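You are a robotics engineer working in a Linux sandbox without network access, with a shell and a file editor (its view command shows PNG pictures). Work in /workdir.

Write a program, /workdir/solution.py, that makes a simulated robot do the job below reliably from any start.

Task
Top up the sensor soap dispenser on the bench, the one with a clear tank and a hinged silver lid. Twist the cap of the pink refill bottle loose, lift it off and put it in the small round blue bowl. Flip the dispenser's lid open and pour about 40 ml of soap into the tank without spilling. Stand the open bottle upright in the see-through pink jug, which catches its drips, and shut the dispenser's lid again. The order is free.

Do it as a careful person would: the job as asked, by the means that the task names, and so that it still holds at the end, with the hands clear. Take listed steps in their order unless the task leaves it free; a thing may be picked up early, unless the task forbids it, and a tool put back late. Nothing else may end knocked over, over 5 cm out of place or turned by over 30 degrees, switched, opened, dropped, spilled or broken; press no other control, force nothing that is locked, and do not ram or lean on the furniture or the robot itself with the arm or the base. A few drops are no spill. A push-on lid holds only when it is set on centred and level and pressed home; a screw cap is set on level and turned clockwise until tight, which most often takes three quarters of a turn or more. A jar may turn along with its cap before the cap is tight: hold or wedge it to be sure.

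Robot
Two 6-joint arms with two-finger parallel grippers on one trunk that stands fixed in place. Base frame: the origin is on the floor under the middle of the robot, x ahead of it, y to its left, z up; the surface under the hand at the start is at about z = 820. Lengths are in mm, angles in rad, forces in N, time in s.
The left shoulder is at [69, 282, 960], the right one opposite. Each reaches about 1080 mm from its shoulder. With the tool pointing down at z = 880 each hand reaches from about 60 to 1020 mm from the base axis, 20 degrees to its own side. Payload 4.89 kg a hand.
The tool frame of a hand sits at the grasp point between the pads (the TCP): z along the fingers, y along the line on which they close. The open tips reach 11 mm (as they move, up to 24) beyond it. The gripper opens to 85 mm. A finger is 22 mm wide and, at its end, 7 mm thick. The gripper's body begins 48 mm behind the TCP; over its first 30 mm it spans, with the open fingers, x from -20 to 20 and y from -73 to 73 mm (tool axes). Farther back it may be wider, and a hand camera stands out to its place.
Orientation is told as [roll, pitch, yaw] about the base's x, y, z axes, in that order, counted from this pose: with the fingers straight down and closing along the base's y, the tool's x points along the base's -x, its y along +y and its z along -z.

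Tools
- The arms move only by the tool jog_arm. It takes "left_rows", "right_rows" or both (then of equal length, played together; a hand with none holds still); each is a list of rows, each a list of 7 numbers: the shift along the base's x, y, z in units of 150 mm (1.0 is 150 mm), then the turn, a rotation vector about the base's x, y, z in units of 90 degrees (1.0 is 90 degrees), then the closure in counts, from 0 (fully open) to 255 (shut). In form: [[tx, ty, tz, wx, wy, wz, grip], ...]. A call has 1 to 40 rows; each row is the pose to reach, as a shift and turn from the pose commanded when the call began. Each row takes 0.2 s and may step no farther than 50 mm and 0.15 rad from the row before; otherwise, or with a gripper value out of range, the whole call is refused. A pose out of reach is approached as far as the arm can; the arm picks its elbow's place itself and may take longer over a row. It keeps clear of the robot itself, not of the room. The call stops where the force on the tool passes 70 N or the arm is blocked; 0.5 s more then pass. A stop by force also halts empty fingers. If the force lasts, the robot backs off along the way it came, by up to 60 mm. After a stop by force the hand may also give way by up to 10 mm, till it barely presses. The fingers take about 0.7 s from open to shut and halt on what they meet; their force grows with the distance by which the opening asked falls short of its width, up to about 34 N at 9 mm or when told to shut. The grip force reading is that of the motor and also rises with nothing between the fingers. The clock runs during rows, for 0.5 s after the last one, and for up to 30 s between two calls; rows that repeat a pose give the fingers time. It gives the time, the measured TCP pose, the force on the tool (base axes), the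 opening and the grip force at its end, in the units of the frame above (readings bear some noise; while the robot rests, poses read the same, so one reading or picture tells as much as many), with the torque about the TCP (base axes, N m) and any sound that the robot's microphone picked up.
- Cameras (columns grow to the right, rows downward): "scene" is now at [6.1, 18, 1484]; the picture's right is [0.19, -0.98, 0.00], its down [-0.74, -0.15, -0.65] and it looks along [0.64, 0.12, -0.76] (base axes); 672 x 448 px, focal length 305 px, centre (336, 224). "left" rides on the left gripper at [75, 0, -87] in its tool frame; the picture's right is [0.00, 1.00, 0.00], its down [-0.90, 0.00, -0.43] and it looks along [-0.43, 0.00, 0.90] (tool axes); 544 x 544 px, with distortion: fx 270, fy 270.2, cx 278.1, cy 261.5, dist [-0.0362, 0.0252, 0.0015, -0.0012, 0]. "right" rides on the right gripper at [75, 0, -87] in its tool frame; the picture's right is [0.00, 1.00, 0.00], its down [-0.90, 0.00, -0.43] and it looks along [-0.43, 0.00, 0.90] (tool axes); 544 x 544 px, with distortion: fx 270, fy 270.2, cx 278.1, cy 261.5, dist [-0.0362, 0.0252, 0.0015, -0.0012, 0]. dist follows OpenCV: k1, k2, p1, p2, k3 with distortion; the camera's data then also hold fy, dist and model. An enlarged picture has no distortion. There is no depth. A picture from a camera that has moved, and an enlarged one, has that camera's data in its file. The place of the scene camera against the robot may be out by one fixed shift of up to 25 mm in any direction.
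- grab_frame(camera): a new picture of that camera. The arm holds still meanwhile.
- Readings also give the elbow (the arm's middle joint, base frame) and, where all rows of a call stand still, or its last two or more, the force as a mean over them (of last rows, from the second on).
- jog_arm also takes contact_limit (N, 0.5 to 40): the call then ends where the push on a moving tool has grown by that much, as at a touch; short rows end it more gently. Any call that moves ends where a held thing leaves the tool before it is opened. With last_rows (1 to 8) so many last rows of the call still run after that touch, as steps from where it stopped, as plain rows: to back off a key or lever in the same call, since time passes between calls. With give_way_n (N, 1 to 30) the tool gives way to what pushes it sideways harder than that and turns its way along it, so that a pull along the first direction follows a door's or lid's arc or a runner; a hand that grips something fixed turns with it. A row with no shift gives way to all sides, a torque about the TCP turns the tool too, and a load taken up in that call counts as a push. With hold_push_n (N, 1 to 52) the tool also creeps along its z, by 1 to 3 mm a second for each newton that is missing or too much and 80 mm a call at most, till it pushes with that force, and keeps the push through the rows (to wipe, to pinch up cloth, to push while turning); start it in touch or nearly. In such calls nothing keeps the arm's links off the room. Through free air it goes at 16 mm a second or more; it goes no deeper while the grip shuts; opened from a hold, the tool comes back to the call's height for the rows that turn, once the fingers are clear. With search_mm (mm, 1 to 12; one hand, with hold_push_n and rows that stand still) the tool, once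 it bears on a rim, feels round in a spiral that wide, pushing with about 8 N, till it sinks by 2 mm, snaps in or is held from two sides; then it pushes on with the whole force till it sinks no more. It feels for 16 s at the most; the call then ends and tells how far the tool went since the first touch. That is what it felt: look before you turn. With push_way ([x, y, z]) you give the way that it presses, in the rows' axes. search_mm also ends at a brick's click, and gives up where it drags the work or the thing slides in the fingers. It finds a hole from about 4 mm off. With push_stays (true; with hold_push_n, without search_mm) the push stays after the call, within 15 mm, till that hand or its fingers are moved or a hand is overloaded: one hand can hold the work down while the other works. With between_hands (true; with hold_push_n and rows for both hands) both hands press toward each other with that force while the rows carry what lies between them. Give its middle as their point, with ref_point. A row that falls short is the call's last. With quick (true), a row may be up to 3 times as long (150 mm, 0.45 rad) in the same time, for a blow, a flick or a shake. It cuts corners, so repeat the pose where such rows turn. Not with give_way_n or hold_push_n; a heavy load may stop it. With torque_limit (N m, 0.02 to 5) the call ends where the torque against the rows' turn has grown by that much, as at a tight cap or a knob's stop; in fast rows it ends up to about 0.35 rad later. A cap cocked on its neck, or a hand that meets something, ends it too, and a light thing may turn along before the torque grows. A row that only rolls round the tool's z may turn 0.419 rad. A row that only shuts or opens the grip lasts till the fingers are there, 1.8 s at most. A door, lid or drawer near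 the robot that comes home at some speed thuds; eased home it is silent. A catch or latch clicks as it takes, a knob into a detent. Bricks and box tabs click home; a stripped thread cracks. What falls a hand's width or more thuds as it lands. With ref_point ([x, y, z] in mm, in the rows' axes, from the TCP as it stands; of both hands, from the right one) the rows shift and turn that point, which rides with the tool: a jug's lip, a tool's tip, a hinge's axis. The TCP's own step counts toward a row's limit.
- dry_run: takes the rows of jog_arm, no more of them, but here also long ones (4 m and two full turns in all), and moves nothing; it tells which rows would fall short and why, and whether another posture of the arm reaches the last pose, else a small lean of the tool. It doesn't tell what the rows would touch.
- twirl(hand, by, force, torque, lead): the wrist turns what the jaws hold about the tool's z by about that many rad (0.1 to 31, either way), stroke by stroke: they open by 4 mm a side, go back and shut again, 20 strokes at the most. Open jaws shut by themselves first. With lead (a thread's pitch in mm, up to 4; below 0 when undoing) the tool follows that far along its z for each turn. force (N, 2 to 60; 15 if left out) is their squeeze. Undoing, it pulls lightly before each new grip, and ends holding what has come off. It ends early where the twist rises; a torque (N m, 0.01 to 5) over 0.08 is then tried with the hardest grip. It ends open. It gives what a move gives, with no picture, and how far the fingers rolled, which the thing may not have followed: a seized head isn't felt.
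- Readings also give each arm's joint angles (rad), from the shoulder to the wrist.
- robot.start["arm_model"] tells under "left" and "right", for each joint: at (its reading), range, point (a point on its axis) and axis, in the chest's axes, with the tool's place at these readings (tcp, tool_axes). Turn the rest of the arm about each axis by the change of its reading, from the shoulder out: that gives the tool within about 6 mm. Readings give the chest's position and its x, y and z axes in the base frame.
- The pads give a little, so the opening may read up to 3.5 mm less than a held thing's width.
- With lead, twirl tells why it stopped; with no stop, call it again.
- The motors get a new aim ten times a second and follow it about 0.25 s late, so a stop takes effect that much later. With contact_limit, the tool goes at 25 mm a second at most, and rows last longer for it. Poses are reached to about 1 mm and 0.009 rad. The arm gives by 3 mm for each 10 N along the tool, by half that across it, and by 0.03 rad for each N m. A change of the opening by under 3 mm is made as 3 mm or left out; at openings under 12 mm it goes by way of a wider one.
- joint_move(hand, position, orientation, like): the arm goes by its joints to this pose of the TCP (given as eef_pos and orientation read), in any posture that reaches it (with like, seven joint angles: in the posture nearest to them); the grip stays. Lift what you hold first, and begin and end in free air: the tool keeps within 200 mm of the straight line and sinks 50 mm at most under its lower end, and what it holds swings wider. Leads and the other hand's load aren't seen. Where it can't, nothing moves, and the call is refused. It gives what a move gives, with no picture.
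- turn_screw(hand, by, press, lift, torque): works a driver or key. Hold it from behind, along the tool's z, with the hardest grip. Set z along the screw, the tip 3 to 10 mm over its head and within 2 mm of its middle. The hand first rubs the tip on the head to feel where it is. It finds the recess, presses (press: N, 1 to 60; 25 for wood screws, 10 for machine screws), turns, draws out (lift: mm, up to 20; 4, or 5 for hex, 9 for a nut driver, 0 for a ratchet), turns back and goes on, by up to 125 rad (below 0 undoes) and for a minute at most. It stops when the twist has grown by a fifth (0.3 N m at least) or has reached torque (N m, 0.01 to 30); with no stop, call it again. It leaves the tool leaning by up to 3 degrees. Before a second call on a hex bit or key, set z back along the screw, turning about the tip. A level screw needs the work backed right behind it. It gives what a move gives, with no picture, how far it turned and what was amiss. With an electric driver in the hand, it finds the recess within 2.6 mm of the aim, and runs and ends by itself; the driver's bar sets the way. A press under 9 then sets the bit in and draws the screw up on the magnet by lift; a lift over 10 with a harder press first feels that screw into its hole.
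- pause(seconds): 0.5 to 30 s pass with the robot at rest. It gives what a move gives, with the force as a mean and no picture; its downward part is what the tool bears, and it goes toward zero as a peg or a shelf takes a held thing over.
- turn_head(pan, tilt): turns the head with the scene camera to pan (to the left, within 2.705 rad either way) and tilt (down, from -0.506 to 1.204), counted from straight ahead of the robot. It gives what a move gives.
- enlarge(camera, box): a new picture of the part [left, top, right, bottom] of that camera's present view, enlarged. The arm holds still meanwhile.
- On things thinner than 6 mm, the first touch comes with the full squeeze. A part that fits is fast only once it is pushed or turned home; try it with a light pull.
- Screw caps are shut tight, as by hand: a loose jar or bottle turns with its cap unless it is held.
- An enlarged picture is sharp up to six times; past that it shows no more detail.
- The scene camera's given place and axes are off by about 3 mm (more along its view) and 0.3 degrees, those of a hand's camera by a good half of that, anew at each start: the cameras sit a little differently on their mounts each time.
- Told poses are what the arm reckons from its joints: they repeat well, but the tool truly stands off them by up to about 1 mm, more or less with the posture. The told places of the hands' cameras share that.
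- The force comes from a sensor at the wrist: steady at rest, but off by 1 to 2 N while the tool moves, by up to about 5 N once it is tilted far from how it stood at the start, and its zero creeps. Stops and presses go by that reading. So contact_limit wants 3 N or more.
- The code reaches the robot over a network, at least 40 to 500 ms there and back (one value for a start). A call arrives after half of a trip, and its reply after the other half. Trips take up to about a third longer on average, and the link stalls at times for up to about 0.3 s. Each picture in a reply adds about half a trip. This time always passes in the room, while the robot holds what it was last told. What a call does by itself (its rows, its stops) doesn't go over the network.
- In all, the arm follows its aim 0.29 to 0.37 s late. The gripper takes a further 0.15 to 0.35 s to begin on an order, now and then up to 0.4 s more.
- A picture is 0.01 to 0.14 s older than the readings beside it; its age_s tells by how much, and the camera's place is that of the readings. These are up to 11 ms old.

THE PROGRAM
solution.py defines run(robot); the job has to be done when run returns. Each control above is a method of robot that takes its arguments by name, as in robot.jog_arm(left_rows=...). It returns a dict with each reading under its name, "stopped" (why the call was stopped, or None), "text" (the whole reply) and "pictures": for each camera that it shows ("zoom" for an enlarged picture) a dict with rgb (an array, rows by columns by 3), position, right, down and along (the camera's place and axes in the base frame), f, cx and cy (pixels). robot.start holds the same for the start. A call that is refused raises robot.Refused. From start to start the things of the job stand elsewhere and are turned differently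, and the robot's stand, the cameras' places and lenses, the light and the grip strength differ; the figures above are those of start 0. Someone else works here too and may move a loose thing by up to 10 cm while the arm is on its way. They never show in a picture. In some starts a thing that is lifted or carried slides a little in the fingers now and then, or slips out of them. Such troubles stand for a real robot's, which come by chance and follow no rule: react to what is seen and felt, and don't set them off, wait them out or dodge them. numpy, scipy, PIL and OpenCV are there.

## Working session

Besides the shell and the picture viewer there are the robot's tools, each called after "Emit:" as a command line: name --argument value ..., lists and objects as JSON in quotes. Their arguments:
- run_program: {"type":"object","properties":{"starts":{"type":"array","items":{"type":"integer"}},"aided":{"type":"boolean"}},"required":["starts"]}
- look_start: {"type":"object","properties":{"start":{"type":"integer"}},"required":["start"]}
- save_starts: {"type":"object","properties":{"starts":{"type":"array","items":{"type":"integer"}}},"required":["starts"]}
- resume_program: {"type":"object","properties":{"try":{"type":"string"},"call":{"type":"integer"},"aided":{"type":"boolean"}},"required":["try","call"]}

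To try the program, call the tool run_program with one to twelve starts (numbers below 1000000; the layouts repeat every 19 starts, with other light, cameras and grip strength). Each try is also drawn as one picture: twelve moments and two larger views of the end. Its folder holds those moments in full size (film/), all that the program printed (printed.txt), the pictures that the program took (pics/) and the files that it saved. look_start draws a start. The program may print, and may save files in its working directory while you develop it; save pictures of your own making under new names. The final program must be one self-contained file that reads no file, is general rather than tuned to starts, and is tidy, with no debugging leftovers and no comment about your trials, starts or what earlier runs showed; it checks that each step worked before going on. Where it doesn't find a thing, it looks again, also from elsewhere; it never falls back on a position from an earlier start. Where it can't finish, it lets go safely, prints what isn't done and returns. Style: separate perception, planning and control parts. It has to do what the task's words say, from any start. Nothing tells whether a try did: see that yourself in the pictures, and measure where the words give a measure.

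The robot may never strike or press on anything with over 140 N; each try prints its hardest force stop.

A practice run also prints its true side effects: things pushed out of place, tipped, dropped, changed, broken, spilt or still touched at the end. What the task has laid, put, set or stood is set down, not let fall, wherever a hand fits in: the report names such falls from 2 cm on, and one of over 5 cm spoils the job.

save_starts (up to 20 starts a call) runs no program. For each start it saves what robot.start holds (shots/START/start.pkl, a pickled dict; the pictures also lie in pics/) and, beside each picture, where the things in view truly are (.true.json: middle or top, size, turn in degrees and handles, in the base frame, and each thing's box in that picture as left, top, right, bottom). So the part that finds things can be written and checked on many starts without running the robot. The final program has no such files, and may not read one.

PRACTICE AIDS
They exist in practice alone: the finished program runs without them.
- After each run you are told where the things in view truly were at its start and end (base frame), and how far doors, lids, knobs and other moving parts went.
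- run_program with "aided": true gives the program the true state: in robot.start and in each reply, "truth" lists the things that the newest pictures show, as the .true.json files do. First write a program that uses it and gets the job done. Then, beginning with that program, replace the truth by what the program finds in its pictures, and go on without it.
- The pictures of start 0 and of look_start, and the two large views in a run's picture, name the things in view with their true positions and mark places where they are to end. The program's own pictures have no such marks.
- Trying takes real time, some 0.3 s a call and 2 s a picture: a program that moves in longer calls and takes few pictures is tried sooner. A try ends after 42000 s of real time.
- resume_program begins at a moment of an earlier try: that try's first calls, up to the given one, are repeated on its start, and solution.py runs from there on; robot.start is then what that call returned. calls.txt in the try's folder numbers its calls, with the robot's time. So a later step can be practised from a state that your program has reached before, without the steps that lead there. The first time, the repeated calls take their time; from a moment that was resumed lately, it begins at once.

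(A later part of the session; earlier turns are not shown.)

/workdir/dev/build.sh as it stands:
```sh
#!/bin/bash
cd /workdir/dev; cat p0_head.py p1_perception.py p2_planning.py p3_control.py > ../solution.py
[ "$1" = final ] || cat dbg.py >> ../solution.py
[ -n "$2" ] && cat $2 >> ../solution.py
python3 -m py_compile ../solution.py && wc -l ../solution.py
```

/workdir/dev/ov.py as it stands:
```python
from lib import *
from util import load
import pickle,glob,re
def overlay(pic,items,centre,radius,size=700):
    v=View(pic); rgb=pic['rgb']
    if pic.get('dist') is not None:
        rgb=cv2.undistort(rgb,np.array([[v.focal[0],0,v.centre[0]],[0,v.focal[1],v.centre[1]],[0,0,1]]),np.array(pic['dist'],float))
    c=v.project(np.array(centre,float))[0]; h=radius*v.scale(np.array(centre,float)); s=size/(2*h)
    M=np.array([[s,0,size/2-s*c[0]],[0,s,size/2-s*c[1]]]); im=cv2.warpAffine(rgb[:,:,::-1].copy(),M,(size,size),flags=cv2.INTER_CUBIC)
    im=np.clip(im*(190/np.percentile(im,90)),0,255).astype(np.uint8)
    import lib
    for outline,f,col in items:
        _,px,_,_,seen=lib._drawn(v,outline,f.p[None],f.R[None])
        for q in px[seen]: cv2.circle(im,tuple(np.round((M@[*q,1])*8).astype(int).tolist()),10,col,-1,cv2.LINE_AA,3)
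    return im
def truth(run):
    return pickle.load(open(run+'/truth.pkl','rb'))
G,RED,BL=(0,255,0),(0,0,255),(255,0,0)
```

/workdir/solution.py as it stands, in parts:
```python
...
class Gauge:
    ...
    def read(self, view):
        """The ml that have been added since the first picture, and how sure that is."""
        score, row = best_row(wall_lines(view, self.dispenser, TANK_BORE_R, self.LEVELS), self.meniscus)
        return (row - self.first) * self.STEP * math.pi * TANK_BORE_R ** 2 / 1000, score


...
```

```bash
cd /workdir; sed -n 1,290p dev/p3_control.py
```

```text
# ======================================================================
# CONTROL
# ======================================================================

class Body:
    """The robot's controls, in frames and mm."""
    BRISK, GENTLE = (45.0, 0.11), (28.0, 0.07)      # longest shift and turn of a row

    def __init__(self, robot):
        self.robot, self.readings = robot, robot.start
        self.asked = dict.fromkeys(SIDE, FULL_OPENING)
        self.mount_errors = {}

    def call(self, control, **arguments):
        try:
            reply = getattr(self.robot, control)(**arguments)
        except self.robot.Refused as refusal:
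            raise Trouble(f"{control} was refused: {refusal}") from refusal
        if "left_eef_pos" in reply:
            self.readings = reply
        return reply

    def tool(self, hand):
        turned = Rotation.from_euler("xyz", self.readings[f"{hand}_orientation"]).as_matrix()
        return Frame(np.array(self.readings[f"{hand}_eef_pos"], float), turned @ POINTING_DOWN)

    def opening(self, hand):
        return self.readings[f"{hand}_opening"]

    def view(self, camera):
        picture = self.call("grab_frame", camera=camera)["pictures"][camera]
        if camera in SIDE and self.mount_errors.get(camera) is None and self.opening(camera) > FULL_OPENING - 0.6:
            self.mount_errors[camera] = mount_error(View(picture))
        return View(picture, self.mount_errors.get(camera))

    def close_view(self, camera, wide, place, radius):
        """An enlarged picture of what lies about a place in a wide view."""
        centre, half = wide.project(place)[0], radius * wide.scale(place)
        size = np.array(wide.colour.shape[1::-1])
        centre = np.clip(centre, half, size - half)
        box = [int(edge) for edge in (*(centre - half), *(centre + half))]
        picture = self.call("enlarge", camera=camera, box=box)["pictures"]["zoom"]
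        return View(picture, self.mount_errors.get(camera), wide.tint)

    def follow(self, hand, tools, **limits):
        """Plays the poses, one a row. Gives the reason if the move was stopped."""
        closure = round(255 * (1 - self.asked[hand] / FULL_OPENING))
        while tools:
            now, rows = self.tool(hand), []
            for tool in tools[:40]:
                rotation = turn_vector(tool.R @ now.R.T)
                if rows and np.linalg.norm(rotation) > 2.0:
                    break
                rows.append([*((tool.p - now.p) / 150).tolist(), *(rotation / deg(90)).tolist(), closure])
            stopped = self.call("jog_arm", **{f"{hand}_rows": rows}, **limits)["stopped"]
            if stopped:
                return stopped
            tools = tools[len(rows):]
        return None

    def glide(self, hand, route, pace=BRISK):
        legs = zip([self.tool(hand)] + route, route)
        stopped = self.follow(hand, [tool for a, b in legs for tool in between(hand, a, b, *pace, eased=True)])
        if stopped or np.linalg.norm(self.tool(hand).p - route[-1].p) > 6:
            raise Trouble(f"the {hand} hand did not get where it should: {stopped or 'it fell short'}")

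    def feel(self, hand, goal, force=4.0, step=4.0):
        """Goes slowly toward the goal. Tells whether the hand met something."""
        return bool(self.follow(hand, between(hand, self.tool(hand), goal, step, 0.05), contact_limit=force))

    def grip(self, hand, opening):
        """Asks for an opening, and gives the one that the fingers come to."""
        self.asked[hand] = opening
        self.follow(hand, [self.tool(hand)] * 3)
        return self.opening(hand)


@dataclass(frozen=True)
class Load:
    """What a hand holds: its name, its frame in the tool's, and its width between the fingers."""
    name: str
    held: Frame
    width: float


class Worker:
    """Moves the hands and their loads about the bench, and keeps track of what stands where."""
    SURE = {"bottle": 0.4, "cap": 0.25, "bowl": 0.4, "jug": 0.35, "dispenser": 0.4}
    LOOKOUTS = ((0.0, (0, 0, 0)), (0.3, (60, -130, -30)), (-0.3, (60, 130, -30)))
    MOVED_AT_MOST = 130.0

    def __init__(self, robot):
        self.body, self.room = Body(robot), Room({})
        self.loads = dict.fromkeys(SIDE)
        self.capped = True

    def holds(self, hand, name):
        return self.loads[hand] is not None and self.loads[hand].name == name

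    def load_frame(self, hand):
        return self.body.tool(hand) * self.loads[hand].held

    def shape(self, hand):
        balls = hand_balls(self.body.opening(hand))
        return np.vstack([balls, carried(BOTTLE_BALLS, self.loads[hand].held)]) if self.holds(hand, "bottle") else balls

    def bench(self):
        """The room without what is in the hands."""
        return self.room.without(*(load.name for load in self.loads.values() if load))

    def room_for(self, hand):
        other = "left" if hand == "right" else "right"
        return replace(self.bench(), other_arm=swept(other, [self.body.tool(other)], self.shape(other))[0])

    def note(self, name, frame):
        self.room = self.room.with_thing(name, frame)

    def note_load(self, hand, frame):
        self.loads[hand] = replace(self.loads[hand], held=self.body.tool(hand).inverse() * frame)

    # --- moving

    def travel(self, hand, goal, least_gap=0.0):
        self.carry(hand, plan_route(self.room_for(hand), hand, self.body.tool(hand), goal, self.shape(hand), least_gap))

    def carry(self, hand, route):
        try:
            self.body.glide(hand, route, Body.GENTLE if self.loads[hand] else Body.BRISK)
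        finally:
            self.check_load(hand)

    def withdraw(self, hand, distance):
        self.carry(hand, [backed_off(self.body.tool(hand), distance)])

    def check_load(self, hand):
        load = self.loads[hand]
        if load and self.body.opening(hand) < load.width - 8:
            self.let_go(hand, max(TOP_OPENING, load.width + 20))
            raise Trouble(f"the {load.name} slipped out of the {hand} hand")

    def let_go(self, hand, opening):
        """Opens the hand; what it held is from now on expected on the bench below."""
        self.note(self.loads[hand].name, Frame.upright(*self.load_frame(hand).p[:2]))
        self.loads[hand] = None
        self.body.grip(hand, opening)

    def lower(self, hand, floor, too_early, too_late=14.0):
        """Feels the load's way down to where it should touch. Backs off if it touches elsewhere."""
        above = self.body.tool(hand)
        met = self.body.feel(hand, raised(floor, -too_late), 3.0, 3.0)
        self.check_load(hand)
        if not met or self.body.tool(hand).p[2] > floor.p[2] + too_early:
            self.carry(hand, [above])
            raise Trouble(f"the {self.loads[hand].name} did not come down where it should")

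    @contextmanager
    def reaching(self, hand, distance):
        """If what is done in here fails, the hand opens as it was and backs off."""
        opening = self.body.asked[hand]
        try:
            yield
        except Trouble:
            self.body.grip(hand, opening)
            self.withdraw(hand, distance)
            raise

    def take(self, hand, tool, load, slack=3.5):
        """The open hand goes to the pose and shuts on a thing. Gives the load as it is gripped."""
        self.body.glide(hand, [backed_off(tool, APPROACH[hand])])
        with self.reaching(hand, APPROACH[hand] + 40):
            if self.body.feel(hand, tool, 4.5):
                raise Trouble(f"the {hand} hand met something on its way to the {load.name}")
            width = self.body.grip(hand, 0.0)
            if abs(width - load.width) > slack:
                raise Trouble(f"the {hand} hand has no grip on the {load.name}")
        return replace(load, width=width)

    # --- looking

    def model(self, name):
        is_open = {"dispenser": self.room.lid > LID_AJAR, "bottle": not self.capped}.get(name)
        return MODELS[f"open {name}" if is_open else name]

    def survey(self, names, lookout=0, ruled_out=()):
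        """Looks over the whole bench with the head and the free hands."""
        pan, shift = self.LOOKOUTS[lookout % len(self.LOOKOUTS)]
        free = [hand for hand in SIDE if not self.loads[hand]]
        for hand in free:
            self.travel(hand, parked(hand, shift))
        self.body.call("turn_head", pan=pan, tilt=0.9)
        views = [self.body.view(camera) for camera in ["scene"] + free]
        for name in names:
            found = candidates(views, self.model(name), (280, 800), (-700, 700), 5.0, 3 + len(ruled_out))
            self.note(name, next(frame for _, frame in found
                                 if all(np.linalg.norm(frame.p - place) > 17 for place in ruled_out)))

    def find(self, name, hand, vantage):
        """Looks at a thing from vantage(its frame), and again from there if it stands elsewhere.
        Gives its frame and the last view."""
        misses, ruled_out = 0, []
        for _ in range(7):
            expected = self.room.things[name]
            with suppress(NoRoom):
                self.travel(hand, vantage(expected))
                view = self.body.view(hand)
                score, frame = pinpoint(view, self.model(name), expected, self.MOVED_AT_MOST)
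                if score > self.SURE[name]:
                    self.note(name, frame)
                    if np.linalg.norm(frame.p - expected.p) < 20 and abs(wrap(frame.yaw - expected.yaw)) < deg(15):
                        return frame, view
                    continue
            ruled_out = ruled_out[-1:] + [expected.p]
            self.survey([name], misses, ruled_out)
            misses += 1
        raise Trouble(f"the {name} is not to be found")

    def top_grip_at(self, name, height, leans=(0.0,), rise=0.0):
        """A function that gives the left hand's pose at a height over a thing's frame."""
        return lambda frame: plan_from_above(self.room_for("left").without(name), "left", frame.at(UP * height),
                                             self.shape("left"), leans, rise)


class Job(Worker):
    """The steps of the job. Each one checks its result and raises Trouble if it has none."""
    TRIES = 4

    def __init__(self, robot):
        super().__init__(robot)
        self.label, self.poured = None, 0.0
        self.tank_open = self.cap_laid = self.bottle_stood = False
        self.failures = Counter()

    # --- the lid

    def look_at_lid(self):
        """Gives whether the soap shows in the tank's mouth."""
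        self.body.asked["right"] = FULL_OPENING
        dispenser, view = self.find("dispenser", "right", lambda _: lid_vantage(self.room_for("right")))
        return soap_in_sight(view, dispenser) > 0.1

    def open_lid(self):
        self.look_at_lid()
        self.body.asked["right"] = TAB_OPENING
        for path, angle in zip(plan_opening(self.room_for("right")), (LID_AJAR, LID_OPEN)):
            self.body.glide("right", [backed_off(path[0], TAB_APPROACH)])
            with self.reaching("right", TAB_APPROACH):
                if self.body.feel("right", path[0]):
                    raise Trouble("the fingers met something short of the lid's tab")
                if abs(self.body.grip("right", TAB_PINCH) - TAB_WIDTH) > 3:
                    raise Trouble("the fingers missed the lid's tab")
                self.room = replace(self.room, lid=angle)
                if self.body.follow("right", path) or self.body.opening("right") < TAB_WIDTH - 3:
                    raise Trouble("the lid did not follow the fingers")
            self.body.grip("right", TAB_OPENING)
            self.withdraw("right", TAB_APPROACH)
        if not self.look_at_lid():
            raise Trouble("the lid is not open")
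        self.tank_open = True
        self.travel("right", parked("right"))

    def shut_lid(self):
        self.look_at_lid()
        path = plan_shutting(self.room_for("right"))
        self.body.asked["right"] = 0.0
        self.body.glide("right", [raised(path[0], 70), path[0]])
        self.tank_open = False
        met = self.body.follow("right", path) or self.body.feel("right", raised(path[-1], -22), 8.0, 0.8)
        height = self.body.tool("right").p[2] - FINGERTIP - BENCH
        self.withdraw("right", 40)
        if not met or abs(height - LID_H) > 4:
            raise Trouble("the lid did not go down")
        self.room = replace(self.room, lid=0.0)
        if self.look_at_lid():
            self.room = replace(self.room, lid=LID_OPEN)
            raise Trouble("the lid is not shut")
        self.travel("right", parked("right"))

    # --- the bottle from hand to hand

    def top_hold(self):
        """The height to carry the bottle by, and its width there."""
        return (CAP_GRIP_H, 2 * CAP_R) if self.capped else (NECK_GRIP_H, 2 * NECK_R)

    def in_jug(self, bottle):
        return np.linalg.norm(bottle.p[:2] - self.room.things["jug"].p[:2]) < JUG_R

    def fetch_bottle(self):
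        height, width = self.top_hold()
```

```bash
cd /workdir; sed -n 291,600p dev/p3_control.py; cat dev/t_gauge.py; cat dev/dbg.py
```

```text
        self.body.grip("left", TOP_OPENING)
        grip = self.top_grip_at("bottle", height, np.radians([0, 15, 30, 40]), HOVER)
        bottle, _ = self.find("bottle", "left", lambda frame: raised(grip(frame), HOVER))
        tool = grip(bottle)
        bottle = Frame.upright(*bottle.p, azimuth_of(tool) - TOP_AZIMUTH)
        self.loads["left"] = self.take("left", tool, Load("bottle", tool.inverse() * bottle, width))
        self.carry("left", [raised(tool, JUG_H + 25 if self.in_jug(bottle) else 45)])

    def pass_to_right(self):
        left_grip = self.loads["left"].held.inverse()
        bottle = plan_handover(self.bench(), left_grip)
        self.travel("left", bottle * left_grip)
        self.body.asked["right"] = FULL_OPENING
        self.travel("right", backed_off(bottle * BODY_GRIP, BODY_APPROACH))
        seen, score = hanging_bottle(self.body.view("right"), body_outline, bottle)
        self.check_load("left")
        if score < 0.4:
            raise Trouble("the bottle does not hang where it should")
        self.loads = {"right": self.take("right", seen * BODY_GRIP, Load("bottle", BODY_GRIP.inverse(), 2 * BOTTLE_R)), "left": None}
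        self.body.grip("left", HANDOVER_OPENING)
        self.label = Label(self.body.view("right"), self.load_frame("right"))
        self.withdraw("left", 60)

    def follow_slide(self):
        """Notes where the bottle now sits in the right hand. Tells whether it has slid."""
        view = self.body.view("right")
        self.check_load("right")
        seen = self.label.slid_to(view, self.load_frame("right"))
        if seen is not None:
            self.note_load("right", seen)
        self.label = Label(view, self.load_frame("right"))
        return seen is not None

    def look_at_top(self, turned=0.0):
        """The left hand hovers over the bottle that the right one holds. Gives the bottle's frame,
        turned about its axis as asked."""
        if self.follow_slide():
            bottle = self.load_frame("right")
            self.carry("right", [Frame.upright(*bottle.p, bottle.yaw) * self.loads["right"].held.inverse()])
        expected = self.load_frame("right") * Frame.upright(0, 0, 0, turned)
        self.body.asked["left"] = HANDOVER_OPENING
        self.travel("left", expected * top_grip(UP * (CAP_GRIP_H + 75), TOP_AZIMUTH))
        view = self.body.view("left")
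        self.check_load("right")
        bottle, score, capped = bottle_top(view, expected)
        if score < 0.55:
            raise Trouble("the bottle's top is not where it should be")
        if self.capped and not capped:
            self.capped = False
            self.note("cap", Frame.upright(*bottle.p[:2]))
        return bottle

    def pass_to_left(self):
        self.travel("left", parked("left"))
        bottle = plan_handover(self.bench(), top_grip(UP * NECK_GRIP_H, TOP_AZIMUTH + ACROSS))
        self.travel("right", bottle * self.loads["right"].held.inverse())
        bottle = self.look_at_top(ACROSS)
        height, width = self.top_hold()
        grip = top_grip(UP * height, TOP_AZIMUTH)
        self.loads = {"left": self.take("left", bottle * grip, Load("bottle", grip.inverse(), width)), "right": None}
        self.body.grip("right", FULL_OPENING)
        self.withdraw("right", BODY_APPROACH)
        self.travel("right", parked("right"))
        self.check_load("left")

    def stand_bottle_in_jug(self):
        vantage = self.top_grip_at("jug", JUG_H + NECK_GRIP_H + 35)
        jug, view = self.find("jug", "left", vantage)
        seen, score = hanging_bottle(view, open_bottle_outline, self.load_frame("left"))
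        if score > 0.45:
            self.note_load("left", seen)
        standing = Frame.upright(*jug.p[:2], BENCH + JUG_FLOOR_H, self.load_frame("left").yaw)
        floor = standing * self.loads["left"].held.inverse()
        self.carry("left", [raised(floor, JUG_H + 20)])
        self.lower("left", floor, 22)
        self.let_go("left", TOP_OPENING)
        self.body.glide("left", [raised(self.body.tool("left"), 110)])

    def check_bottle_in_jug(self):
        """Looks down on the open bottle. Takes it up again unless it stands upright in the jug."""
        self.body.asked["left"] = TOP_OPENING
        bottle, view = self.find("bottle", "left", self.top_grip_at("bottle", NECK_GRIP_H + 110))
        score, jug = pinpoint(view, MODELS["jug"], self.room.things["jug"], self.MOVED_AT_MOST)
        if score > self.SURE["jug"]:
            self.note("jug", jug)
        if np.linalg.norm(bottle.p - self.room.things["jug"].p) > JUG_FOOT_R - BOTTLE_R + 4:
            return self.fetch_bottle()
        self.bottle_stood = True
        return self.travel("left", parked("left"))

    # --- the cap

    def undo_cap(self):
        bottle = self.look_at_top()
        if not self.capped:
            return
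        grip = top_grip(UP * TWIST_GRIP_H, TOP_AZIMUTH)
        with self.reaching("left", 30):
            cap = self.take("left", bottle * grip, Load("cap", grip.inverse() * Frame.upright(0, 0, CAP_FOOT_H), 2 * CAP_R))
            reply = self.body.call("twirl", hand="left", by=-12, force=30, torque=2, lead=-3)
            if "come off" not in (reply["stopped"] or ""):
                raise Trouble("the cap does not come off")
        self.loads["left"] = cap
        self.withdraw("left", 70)
        self.capped = False

    def make_way(self):
        """The right hand takes the bottle out of the left one's way."""
        try:
            self.travel("right", WAITING, 15.0)
        except NoRoom:
            self.travel("left", parked("left"))
            self.travel("right", WAITING)

    def lay_cap_in_bowl(self):
        if self.loads["right"]:
            self.make_way()
        vantage = self.top_grip_at("bowl", 170)
        bowl, _ = self.find("bowl", "left", vantage)
        floor = raised(vantage(bowl), BOWL_FLOOR_H + TWIST_GRIP_H - CAP_FOOT_H - 170)
        self.carry("left", [raised(floor, 50)])
        self.lower("left", floor, 15, BOWL_FLOOR_H - 1.5)
        self.let_go("left", self.loads["left"].width + 5.3)
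        self.body.glide("left", [raised(floor, 45), raised(floor, 150)])

    def check_cap_in_bowl(self):
        """Looks into the bowl. Takes the cap up from the bench unless it lies in there."""
        if self.loads["right"]:
            self.make_way()
        bowl, view = self.find("bowl", "left", self.top_grip_at("bowl", 170))
        self.cap_laid = cap_in_bowl(view, bowl)
        if self.cap_laid:
            return
        self.body.grip("left", TOP_OPENING)
        cap, _ = self.find("cap", "left", self.top_grip_at("cap", 170))
        tool = self.top_grip_at("cap", TWIST_GRIP_H - CAP_FOOT_H, rise=HOVER)(cap)
        self.travel("left", raised(tool, HOVER))
        self.loads["left"] = self.take("left", tool, Load("cap", tool.inverse() * cap, 28.0), 10.0)
        self.withdraw("left", 70)

    # --- pouring

    def pour(self):
        def vantage(_):
            pour = plan_pour(self.bench(), self.loads["right"].held)
            tools = [pour.tool(tilt) for tilt in pour.tilts]
            tools += [raised(tools[0], HOVER), self.body.tool("right")]
            return plan_gauge_view(replace(self.bench(), other_arm=swept("right", tools, self.shape("right"))[0]))

        def tank_view():
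            return self.body.close_view("left", wide, dispenser.at(UP * 80), 85)

        self.make_way()
        self.follow_slide()
        self.body.asked["left"] = FULL_OPENING
        from_above = self.room.things["dispenser"]
        dispenser, wide = self.find("dispenser", "left", vantage)
        if np.linalg.norm(dispenser.p - from_above.p) < 10:
            self.note("dispenser", from_above)
        gauge = Gauge(tank_view(), dispenser)
        pour = plan_pour(self.bench(), self.loads["right"].held)
        self.travel("right", raised(pour.tool(CARRY_TILT), HOVER))
        try:
            self.give_doses(pour, gauge, tank_view)
        finally:
            if self.loads["right"]:
                self.stop_pouring(pour)

    def give_doses(self, pour, gauge, tank_view):
        """Tips the bottle for a moment at a time, and reads the gauge while it rests."""
        tilt, earlier, dose, way_down = FIRST_TILT, self.poured, 0.0, [CARRY_TILT]
        while True:
            slid, view = self.follow_slide(), tank_view()
            added, score = gauge.read(view)
            if not gauge.tank_in_place(view) or score < 0.45:
                self.poured += dose
                raise Trouble("the soap's level is out of sight")
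            dose, self.poured = earlier + added - self.poured, earlier + added
            if self.poured >= ENOUGH_ML:
                return
            if slid or way_down:
                pour = plan_pour(self.bench(), self.loads["right"].held, [pour.azimuth])
                self.carry("right", [pour.tool(t) for t in way_down + [tilt - REST]])
                way_down = []
                continue
            if dose < 2:
                tilt += deg(2.5 if added < 2 else 1)
            if tilt > STEEPEST_TILT:
                raise Trouble("no more soap comes out")
            if self.body.follow("right", pour.dose(tilt, 2 if self.poured < DOSE_ML - 15 else 1)):
                self.check_load("right")
                raise Trouble("the bottle was stopped as it tipped")

    def stop_pouring(self, pour):
        """Tips the bottle back with its lip over the tank, and takes it away."""
        pour = plan_pour(self.bench(), self.loads["right"].held, [pour.azimuth])
        tilt = self.load_frame("right").tilt
        if tilt > (CARRY_TILT + FIRST_TILT - REST) / 2:
            self.body.follow("right", [pour.tool(t) for t in np.linspace(tilt, CARRY_TILT, 20)[1:]])
        self.carry("right", [raised(pour.tool(CARRY_TILT), HOVER)])
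        self.make_way()

    # --- the whole job

    def set_down(self):
        """Sets what can't be brought to its place down on the bench, near to where the bottle stood."""
        hand = "left" if self.loads["left"] else "right"
        if hand == "right":
            self.travel("left", parked("left"))
        elif self.loads["right"]:
            self.make_way()
        floor = plan_set_down(self.room_for(hand), hand, self.loads[hand].held, self.shape(hand), self.room.things["bottle"].p)
        self.travel(hand, raised(floor, 200))
        self.carry(hand, [raised(floor, 60)])
        self.lower(hand, floor, 60)
        self.let_go(hand, FULL_OPENING)
        self.withdraw(hand, HOVER)
        self.travel(hand, parked(hand))

    def next_step(self):
        """The first step that the state of things calls for and that hasn't failed too often."""
        def possible(*steps):
            return all(self.failures[step] < self.TRIES for step in steps)

        left, right = self.loads["left"], self.loads["right"]
        pouring = self.poured < ENOUGH_ML and possible(self.open_lid, self.fetch_bottle, self.pass_to_right, self.undo_cap,
                                                       self.pour, self.shut_lid)
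        calls = ((self.holds("left", "cap"), self.lay_cap_in_bowl),
                 (self.holds("left", "cap"), self.set_down),
                 (not (self.capped or self.cap_laid or left) and possible(self.lay_cap_in_bowl), self.check_cap_in_bowl),
                 (pouring and not self.tank_open, self.shut_lid if self.room.lid else self.open_lid),
                 (pouring and not right, self.pass_to_right if left else self.fetch_bottle),
                 (pouring, self.undo_cap if self.capped else self.pour),
                 (right, self.pass_to_left),
                 (left and not self.capped, self.stand_bottle_in_jug),
                 (left or right, self.set_down),
                 (not (self.capped or self.bottle_stood or left or right) and possible(self.stand_bottle_in_jug),
                  self.check_bottle_in_jug),
                 (self.room.lid and not right, self.shut_lid))
        return next((step for called, step in calls if called and possible(step)), None)

    def work(self):
        self.survey(["dispenser", "bottle", "bowl", "jug"])
        for _ in range(60):
            step = self.next_step()
            if step is None:
                return
            try:
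                step()
            except Trouble as trouble:
                print(f"{step.__name__}: {trouble}")
                self.failures[step] += 1

    def left_undone(self):
        results = ((self.cap_laid, "the cap is not in the bowl"),
                   (self.poured >= ENOUGH_ML, f"only {self.poured:.0f} ml of soap are poured"),
                   (self.bottle_stood, "the bottle does not stand in the jug"),
                   (not self.room.lid, "the lid is not shut"))
        return [lack for done, lack in results if not done]


def run(robot):
    job = Job(robot)
    try:
        job.work()
    except Trouble as trouble:
        print(f"survey: {trouble}")
    undone = job.left_undone()
    print("Not done: " + "; ".join(undone) + "." if undone else f"Done: about {job.poured:.0f} ml of soap poured.")
from ov import *
for run in sys.argv[1:]:
    log=open(run+'/log.txt').read(); m=re.search(r'pinpoint open dispenser score \S+ \[(\S+), (\S+)\]',log)
    if not m: continue
    D=Frame.upright(float(m[1]),float(m[2])); fs=sorted(glob.glob(run+'/pics/*zoom.png'))
    if not fs: continue
    vs=[View(load(f),None,np.zeros(3,np.float32)) for f in fs]; g=Gauge(vs[0],D); r=np.array([g.read(v) for v in vs])
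    print(run[-12:],'first',round(TANK_FOOT_H+8+g.first*.1+3.5,1),'minsure',r[:,1].min().round(2),' '.join(f'{x:.1f}' for x in r[:,0] if abs(x)>0.5))
    print('  inplace',np.round([best_row(g._foot(v,7.5),g.foot)[0] for v in vs],2).tolist())
    p=load(fs[-2]); out=[]
    for sh in ((6,0),(0,6),(12,0),(0,12),(40,0),(0,40)):
        q=dict(p); q['rgb']=np.roll(p['rgb'],sh,(0,1)); out.append(round(best_row(g._foot(View(q,None,np.zeros(3,np.float32)),7.5),g.foot)[0],2))
    print('  shifted',out,'px/mm',vs[0].scale(D.p).round(2))

# ---- development log (not part of the final program)
import pickle as _pk, functools as _ft
_L = open('log.txt', 'w'); _T = {}; _B = [None]; _N = [0]
def _log(*a): print(f"[{_N[0]} t{_B[0].readings['time_s']:.0f}]" if _B[0] else '', *a, file=_L, flush=True)
def _r(v, n=1): return np.round(np.asarray(v, float), n).tolist()
_NAMES = {'soap refill bottle': 'bottle', 'soap refill bottle cap': 'cap', 'soap bowl': 'bowl', 'sensor soap dispenser': 'disp', 'sensor soap dispenser lid': 'lid', 'sensor soap dispenser switch': 'switch'}
_TRUTH = {}
_call = Body.call
def _call2(self, control, **kw):
    _B[0] = self
    rep = _call(self, control, **kw); _N[0] += 1
    if rep.get('stopped'): _log('STOP', control, rep['stopped'][:110])
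    for line in rep.get('text', '').split('\n'):
        if any(w in line for w in ('sound', 'thud', 'click', 'heard')): _log('SOUND', line[:150])
    if rep.get('truth') and rep.get('pictures'):
        _TRUTH[_N[0]] = (rep['truth'], {h: (self.tool(h).p, self.tool(h).R, self.opening(h)) for h in SIDE}); _pk.dump(_TRUTH, open('truth.pkl', 'wb'))
        for t in rep['truth']:
            n = _NAMES.get(t['name'], 'jug' if t['name'] == 'pink mug' else None); t = dict(t); t.setdefault('centre', t.get('top'))
            if n:
                old = _T.get(n); _T[n] = t
                if old and n in ('bowl', 'jug', 'disp') and np.linalg.norm(np.subtract(old['centre'], t['centre'])[:2]) > 3: _log('MOVED', n, old['centre'], t['centre'])
    return rep
Body.call = _call2
def _true(name):
    if name == 'dispenser' and all(k in _T for k in ('lid', 'disp')):
        piv, d = np.array(_T['lid']['pivot'][:2]), np.array(_T['disp']['centre'][:2]); u = unit(d - piv)
        return piv + 40 * u, math.atan2(u[1], u[0])
    if name == 'jug' and name in _T: return np.array(_T[name].get('top', _T[name]['centre'])[:2]), 0
    if name in _T: return np.array(_T[name]['centre'][:2]), 0
def _err(name, f):
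    t = _true(name)
    return '' if t is None else f'err {_r(f.p[:2] - t[0])}' + (f' yaw {math.degrees(wrap(f.yaw - t[1])):.1f}' if name == 'dispenser' else '')
_pin = pinpoint
def pinpoint(view, model, near, radius):
    s, f = _pin(view, model, near, radius); key = [k for k, m in MODELS.items() if m is model][0]
    _log('pinpoint', key, f'score {s:.2f}', _r(f.p[:2]), _err(key.replace('open ', ''), f)); return s, f
_cand = candidates
def candidates(views, model, xr, yr, step, count=3):
    c = _cand(views, model, xr, yr, step, count)
    if step > 4:
        key = [k for k, m in MODELS.items() if m is model][0]; _log('survey', key, f'{c[0][0]:.2f}/{c[1][0]:.2f}', _r(c[0][1].p[:2]), _err(key.replace('open ', ''), c[0][1]))
    return c
def _wrapf(name, fmt):
    f = globals()[name]
    def g(*a, **k):
        r = f(*a, **k); _log(name, fmt(r)); return r
    globals()[name] = g
_wrapf('soap_in_sight', lambda r: f"{r:.2f} true {_T.get('lid', {}).get('now')}")
_wrapf('cap_in_bowl', str); _wrapf('bottle_top', lambda r: f'{r[1]:.2f} {r[2]}')
_wrapf('mount_error', lambda r: r and _r(r.p))
_wrapf('plan_handover', lambda r: f'{_r(r.p, 0)} {math.degrees(r.yaw):.0f}')
_fit = fit_outline
def fit_outline(view, outline, frame, *a):
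    f, s = _fit(view, outline, frame, *a)
    if __import__('sys')._getframe(1).f_code.co_name not in ('pinpoint', '<genexpr>', 'mount_error'): _log('fit', outline.__name__, f'{s:.2f}', _r(frame.local(f.p)), _r(np.degrees(turn_vector(frame.R.T @ f.R))), _inhand())
    return f, s
def _inhand():
    return f" inhand {_r((_B[0].tool('right') * BODY_GRIP.inverse()).local(_T['bottle']['centre']))} {_T['bottle'].get('tilt')}" if 'bottle' in _T else ''
def _wrapm(cls, name, fmt=None):
    f = getattr(cls, name)
    def g(self, *a, **k):
        if fmt is None: _log('==', name)
        try: r = f(self, *a, **k)
        except Trouble as e: _log('TROUBLE in', name, e); raise
        if fmt: _log(name, fmt(self, r, *a))
        return r
    g.__name__ = name; setattr(cls, name, g)
for _n in ('open_lid', 'fetch_bottle', 'pass_to_right', 'undo_cap', 'lay_cap_in_bowl', 'pour', 'pass_to_left', 'stand_bottle_in_jug', 'shut_lid', 'check_cap_in_bowl', 'check_bottle_in_jug', 'set_down'):
    if hasattr(Job, _n): _wrapm(Job, _n)
_J = [None]
_init = Job.__init__
def _init2(self, robot): _init(self, robot); _J[0] = self
Job.__init__ = _init2
_wrapm(Gauge, 'read', lambda s, r, v: f"{r[0]:.1f} {r[1]:.2f} tilt {math.degrees(_J[0].load_frame('right').tilt) if _J[0].loads['right'] else 0:.0f}")
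def _cmp(f):
    if 'bottle' not in _T: return ''
    return f" true-est {_r(f.local(_T['bottle']['centre']) - UP * 74)} tilt {math.degrees(f.tilt):.1f}/{_T['bottle'].get('tilt')}"
_loc = Label.slid_to
def _loc2(self, view, known):
    f = _loc(self, view, known); rel = known.inverse() * (f or known)
    _log('SLIDE' if f else 'label', _r(rel.at(UP * 40) - UP * 40), f'{math.degrees(turn_vector(rel.R)[1]):.1f}', _cmp(f or known)); return f
Label.slid_to = _loc2
_hang = hanging_bottle
def hanging_bottle(view, outline, known):
    f, s = _hang(view, outline, known); rel = known.inverse() * f
    _log('hang', f'{s:.2f}', _r(rel.at(UP * 74) - UP * 74), _r(np.degrees(turn_vector(rel.R))), _cmp(f)); return f, s
_wrapm(Body, 'grip', lambda s, r, h, o: f"{h} {o:.0f} -> {r} F {s.readings[h + '_contact_force']}")
_wrapm(Body, 'feel', lambda s, r, h, g, *a: f"{h} met {r} at {_r(s.tool(h).p)} short {np.linalg.norm(s.tool(h).p - g.p):.1f}")
```

```bash
cd /workdir; dev/build.sh final; python3 - <<'E'
import ast,re,collections
src=open('solution.py').read(); t=ast.parse(src)
defs=set()
for n in ast.walk(t):
    if isinstance(n,(ast.FunctionDef,ast.ClassDef)): defs.add(n.name)
    if isinstance(n,ast.Name) and isinstance(n.ctx,ast.Store): defs.add(n.id)
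    if isinstance(n,ast.Attribute) and isinstance(n.ctx,ast.Store): defs.add(n.attr)
    if isinstance(n,ast.alias): defs.add(n.asname or n.name)
    if isinstance(n,ast.arg): defs.add(n.arg)
use=collections.Counter()
for n in ast.walk(t):
    if isinstance(n,ast.Name) and isinstance(n.ctx,ast.Load): use[n.id]+=1
    if isinstance(n,ast.Attribute) and isinstance(n.ctx,ast.Load): use[n.attr]+=1
print('unused',[d for d in defs if not use[d]])
# unused locals
for f in ast.walk(t):
    if isinstance(f,ast.FunctionDef):
        st={n.id for n in ast.walk(f) if isinstance(n,ast.Name) and isinstance(n.ctx,ast.Store)}|{a.arg for a in f.args.args}
        ld={n.id for n in ast.walk(f) if isinstance(n,ast.Name) and isinstance(n.ctx,ast.Load)}
        u=st-ld-{'_','self'}
        if u: print(f.name,u)
print(max(len(l) for l in src.split('\n')), sum(len(l)>120 for l in src.split('\n')))
print(re.findall(r'.*(?:open\(|truth|pickle|print\(|start \d|trial).*',src))
E
ls runs | tail -5; cat runs/022_start51/printed.txt; ls runs/022_start51
```

```text
1497 ../solution.py
unused ['__mul__', '_', 'run']
134 15
['                print(f"{step.__name__}: {trouble}")', '        print(f"survey: {trouble}")', '    print("Not done: " + "; ".join(undone) + "." if undone else f"Done: about {job.poured:.0f} ml of soap poured.")']
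022_start49
022_start50
022_start51
022_start52
022_start55
Done: about 41 ml of soap poured.
calls.txt
film
film.png
log.txt
pics
printed.txt
solution.py
truth.pkl
```

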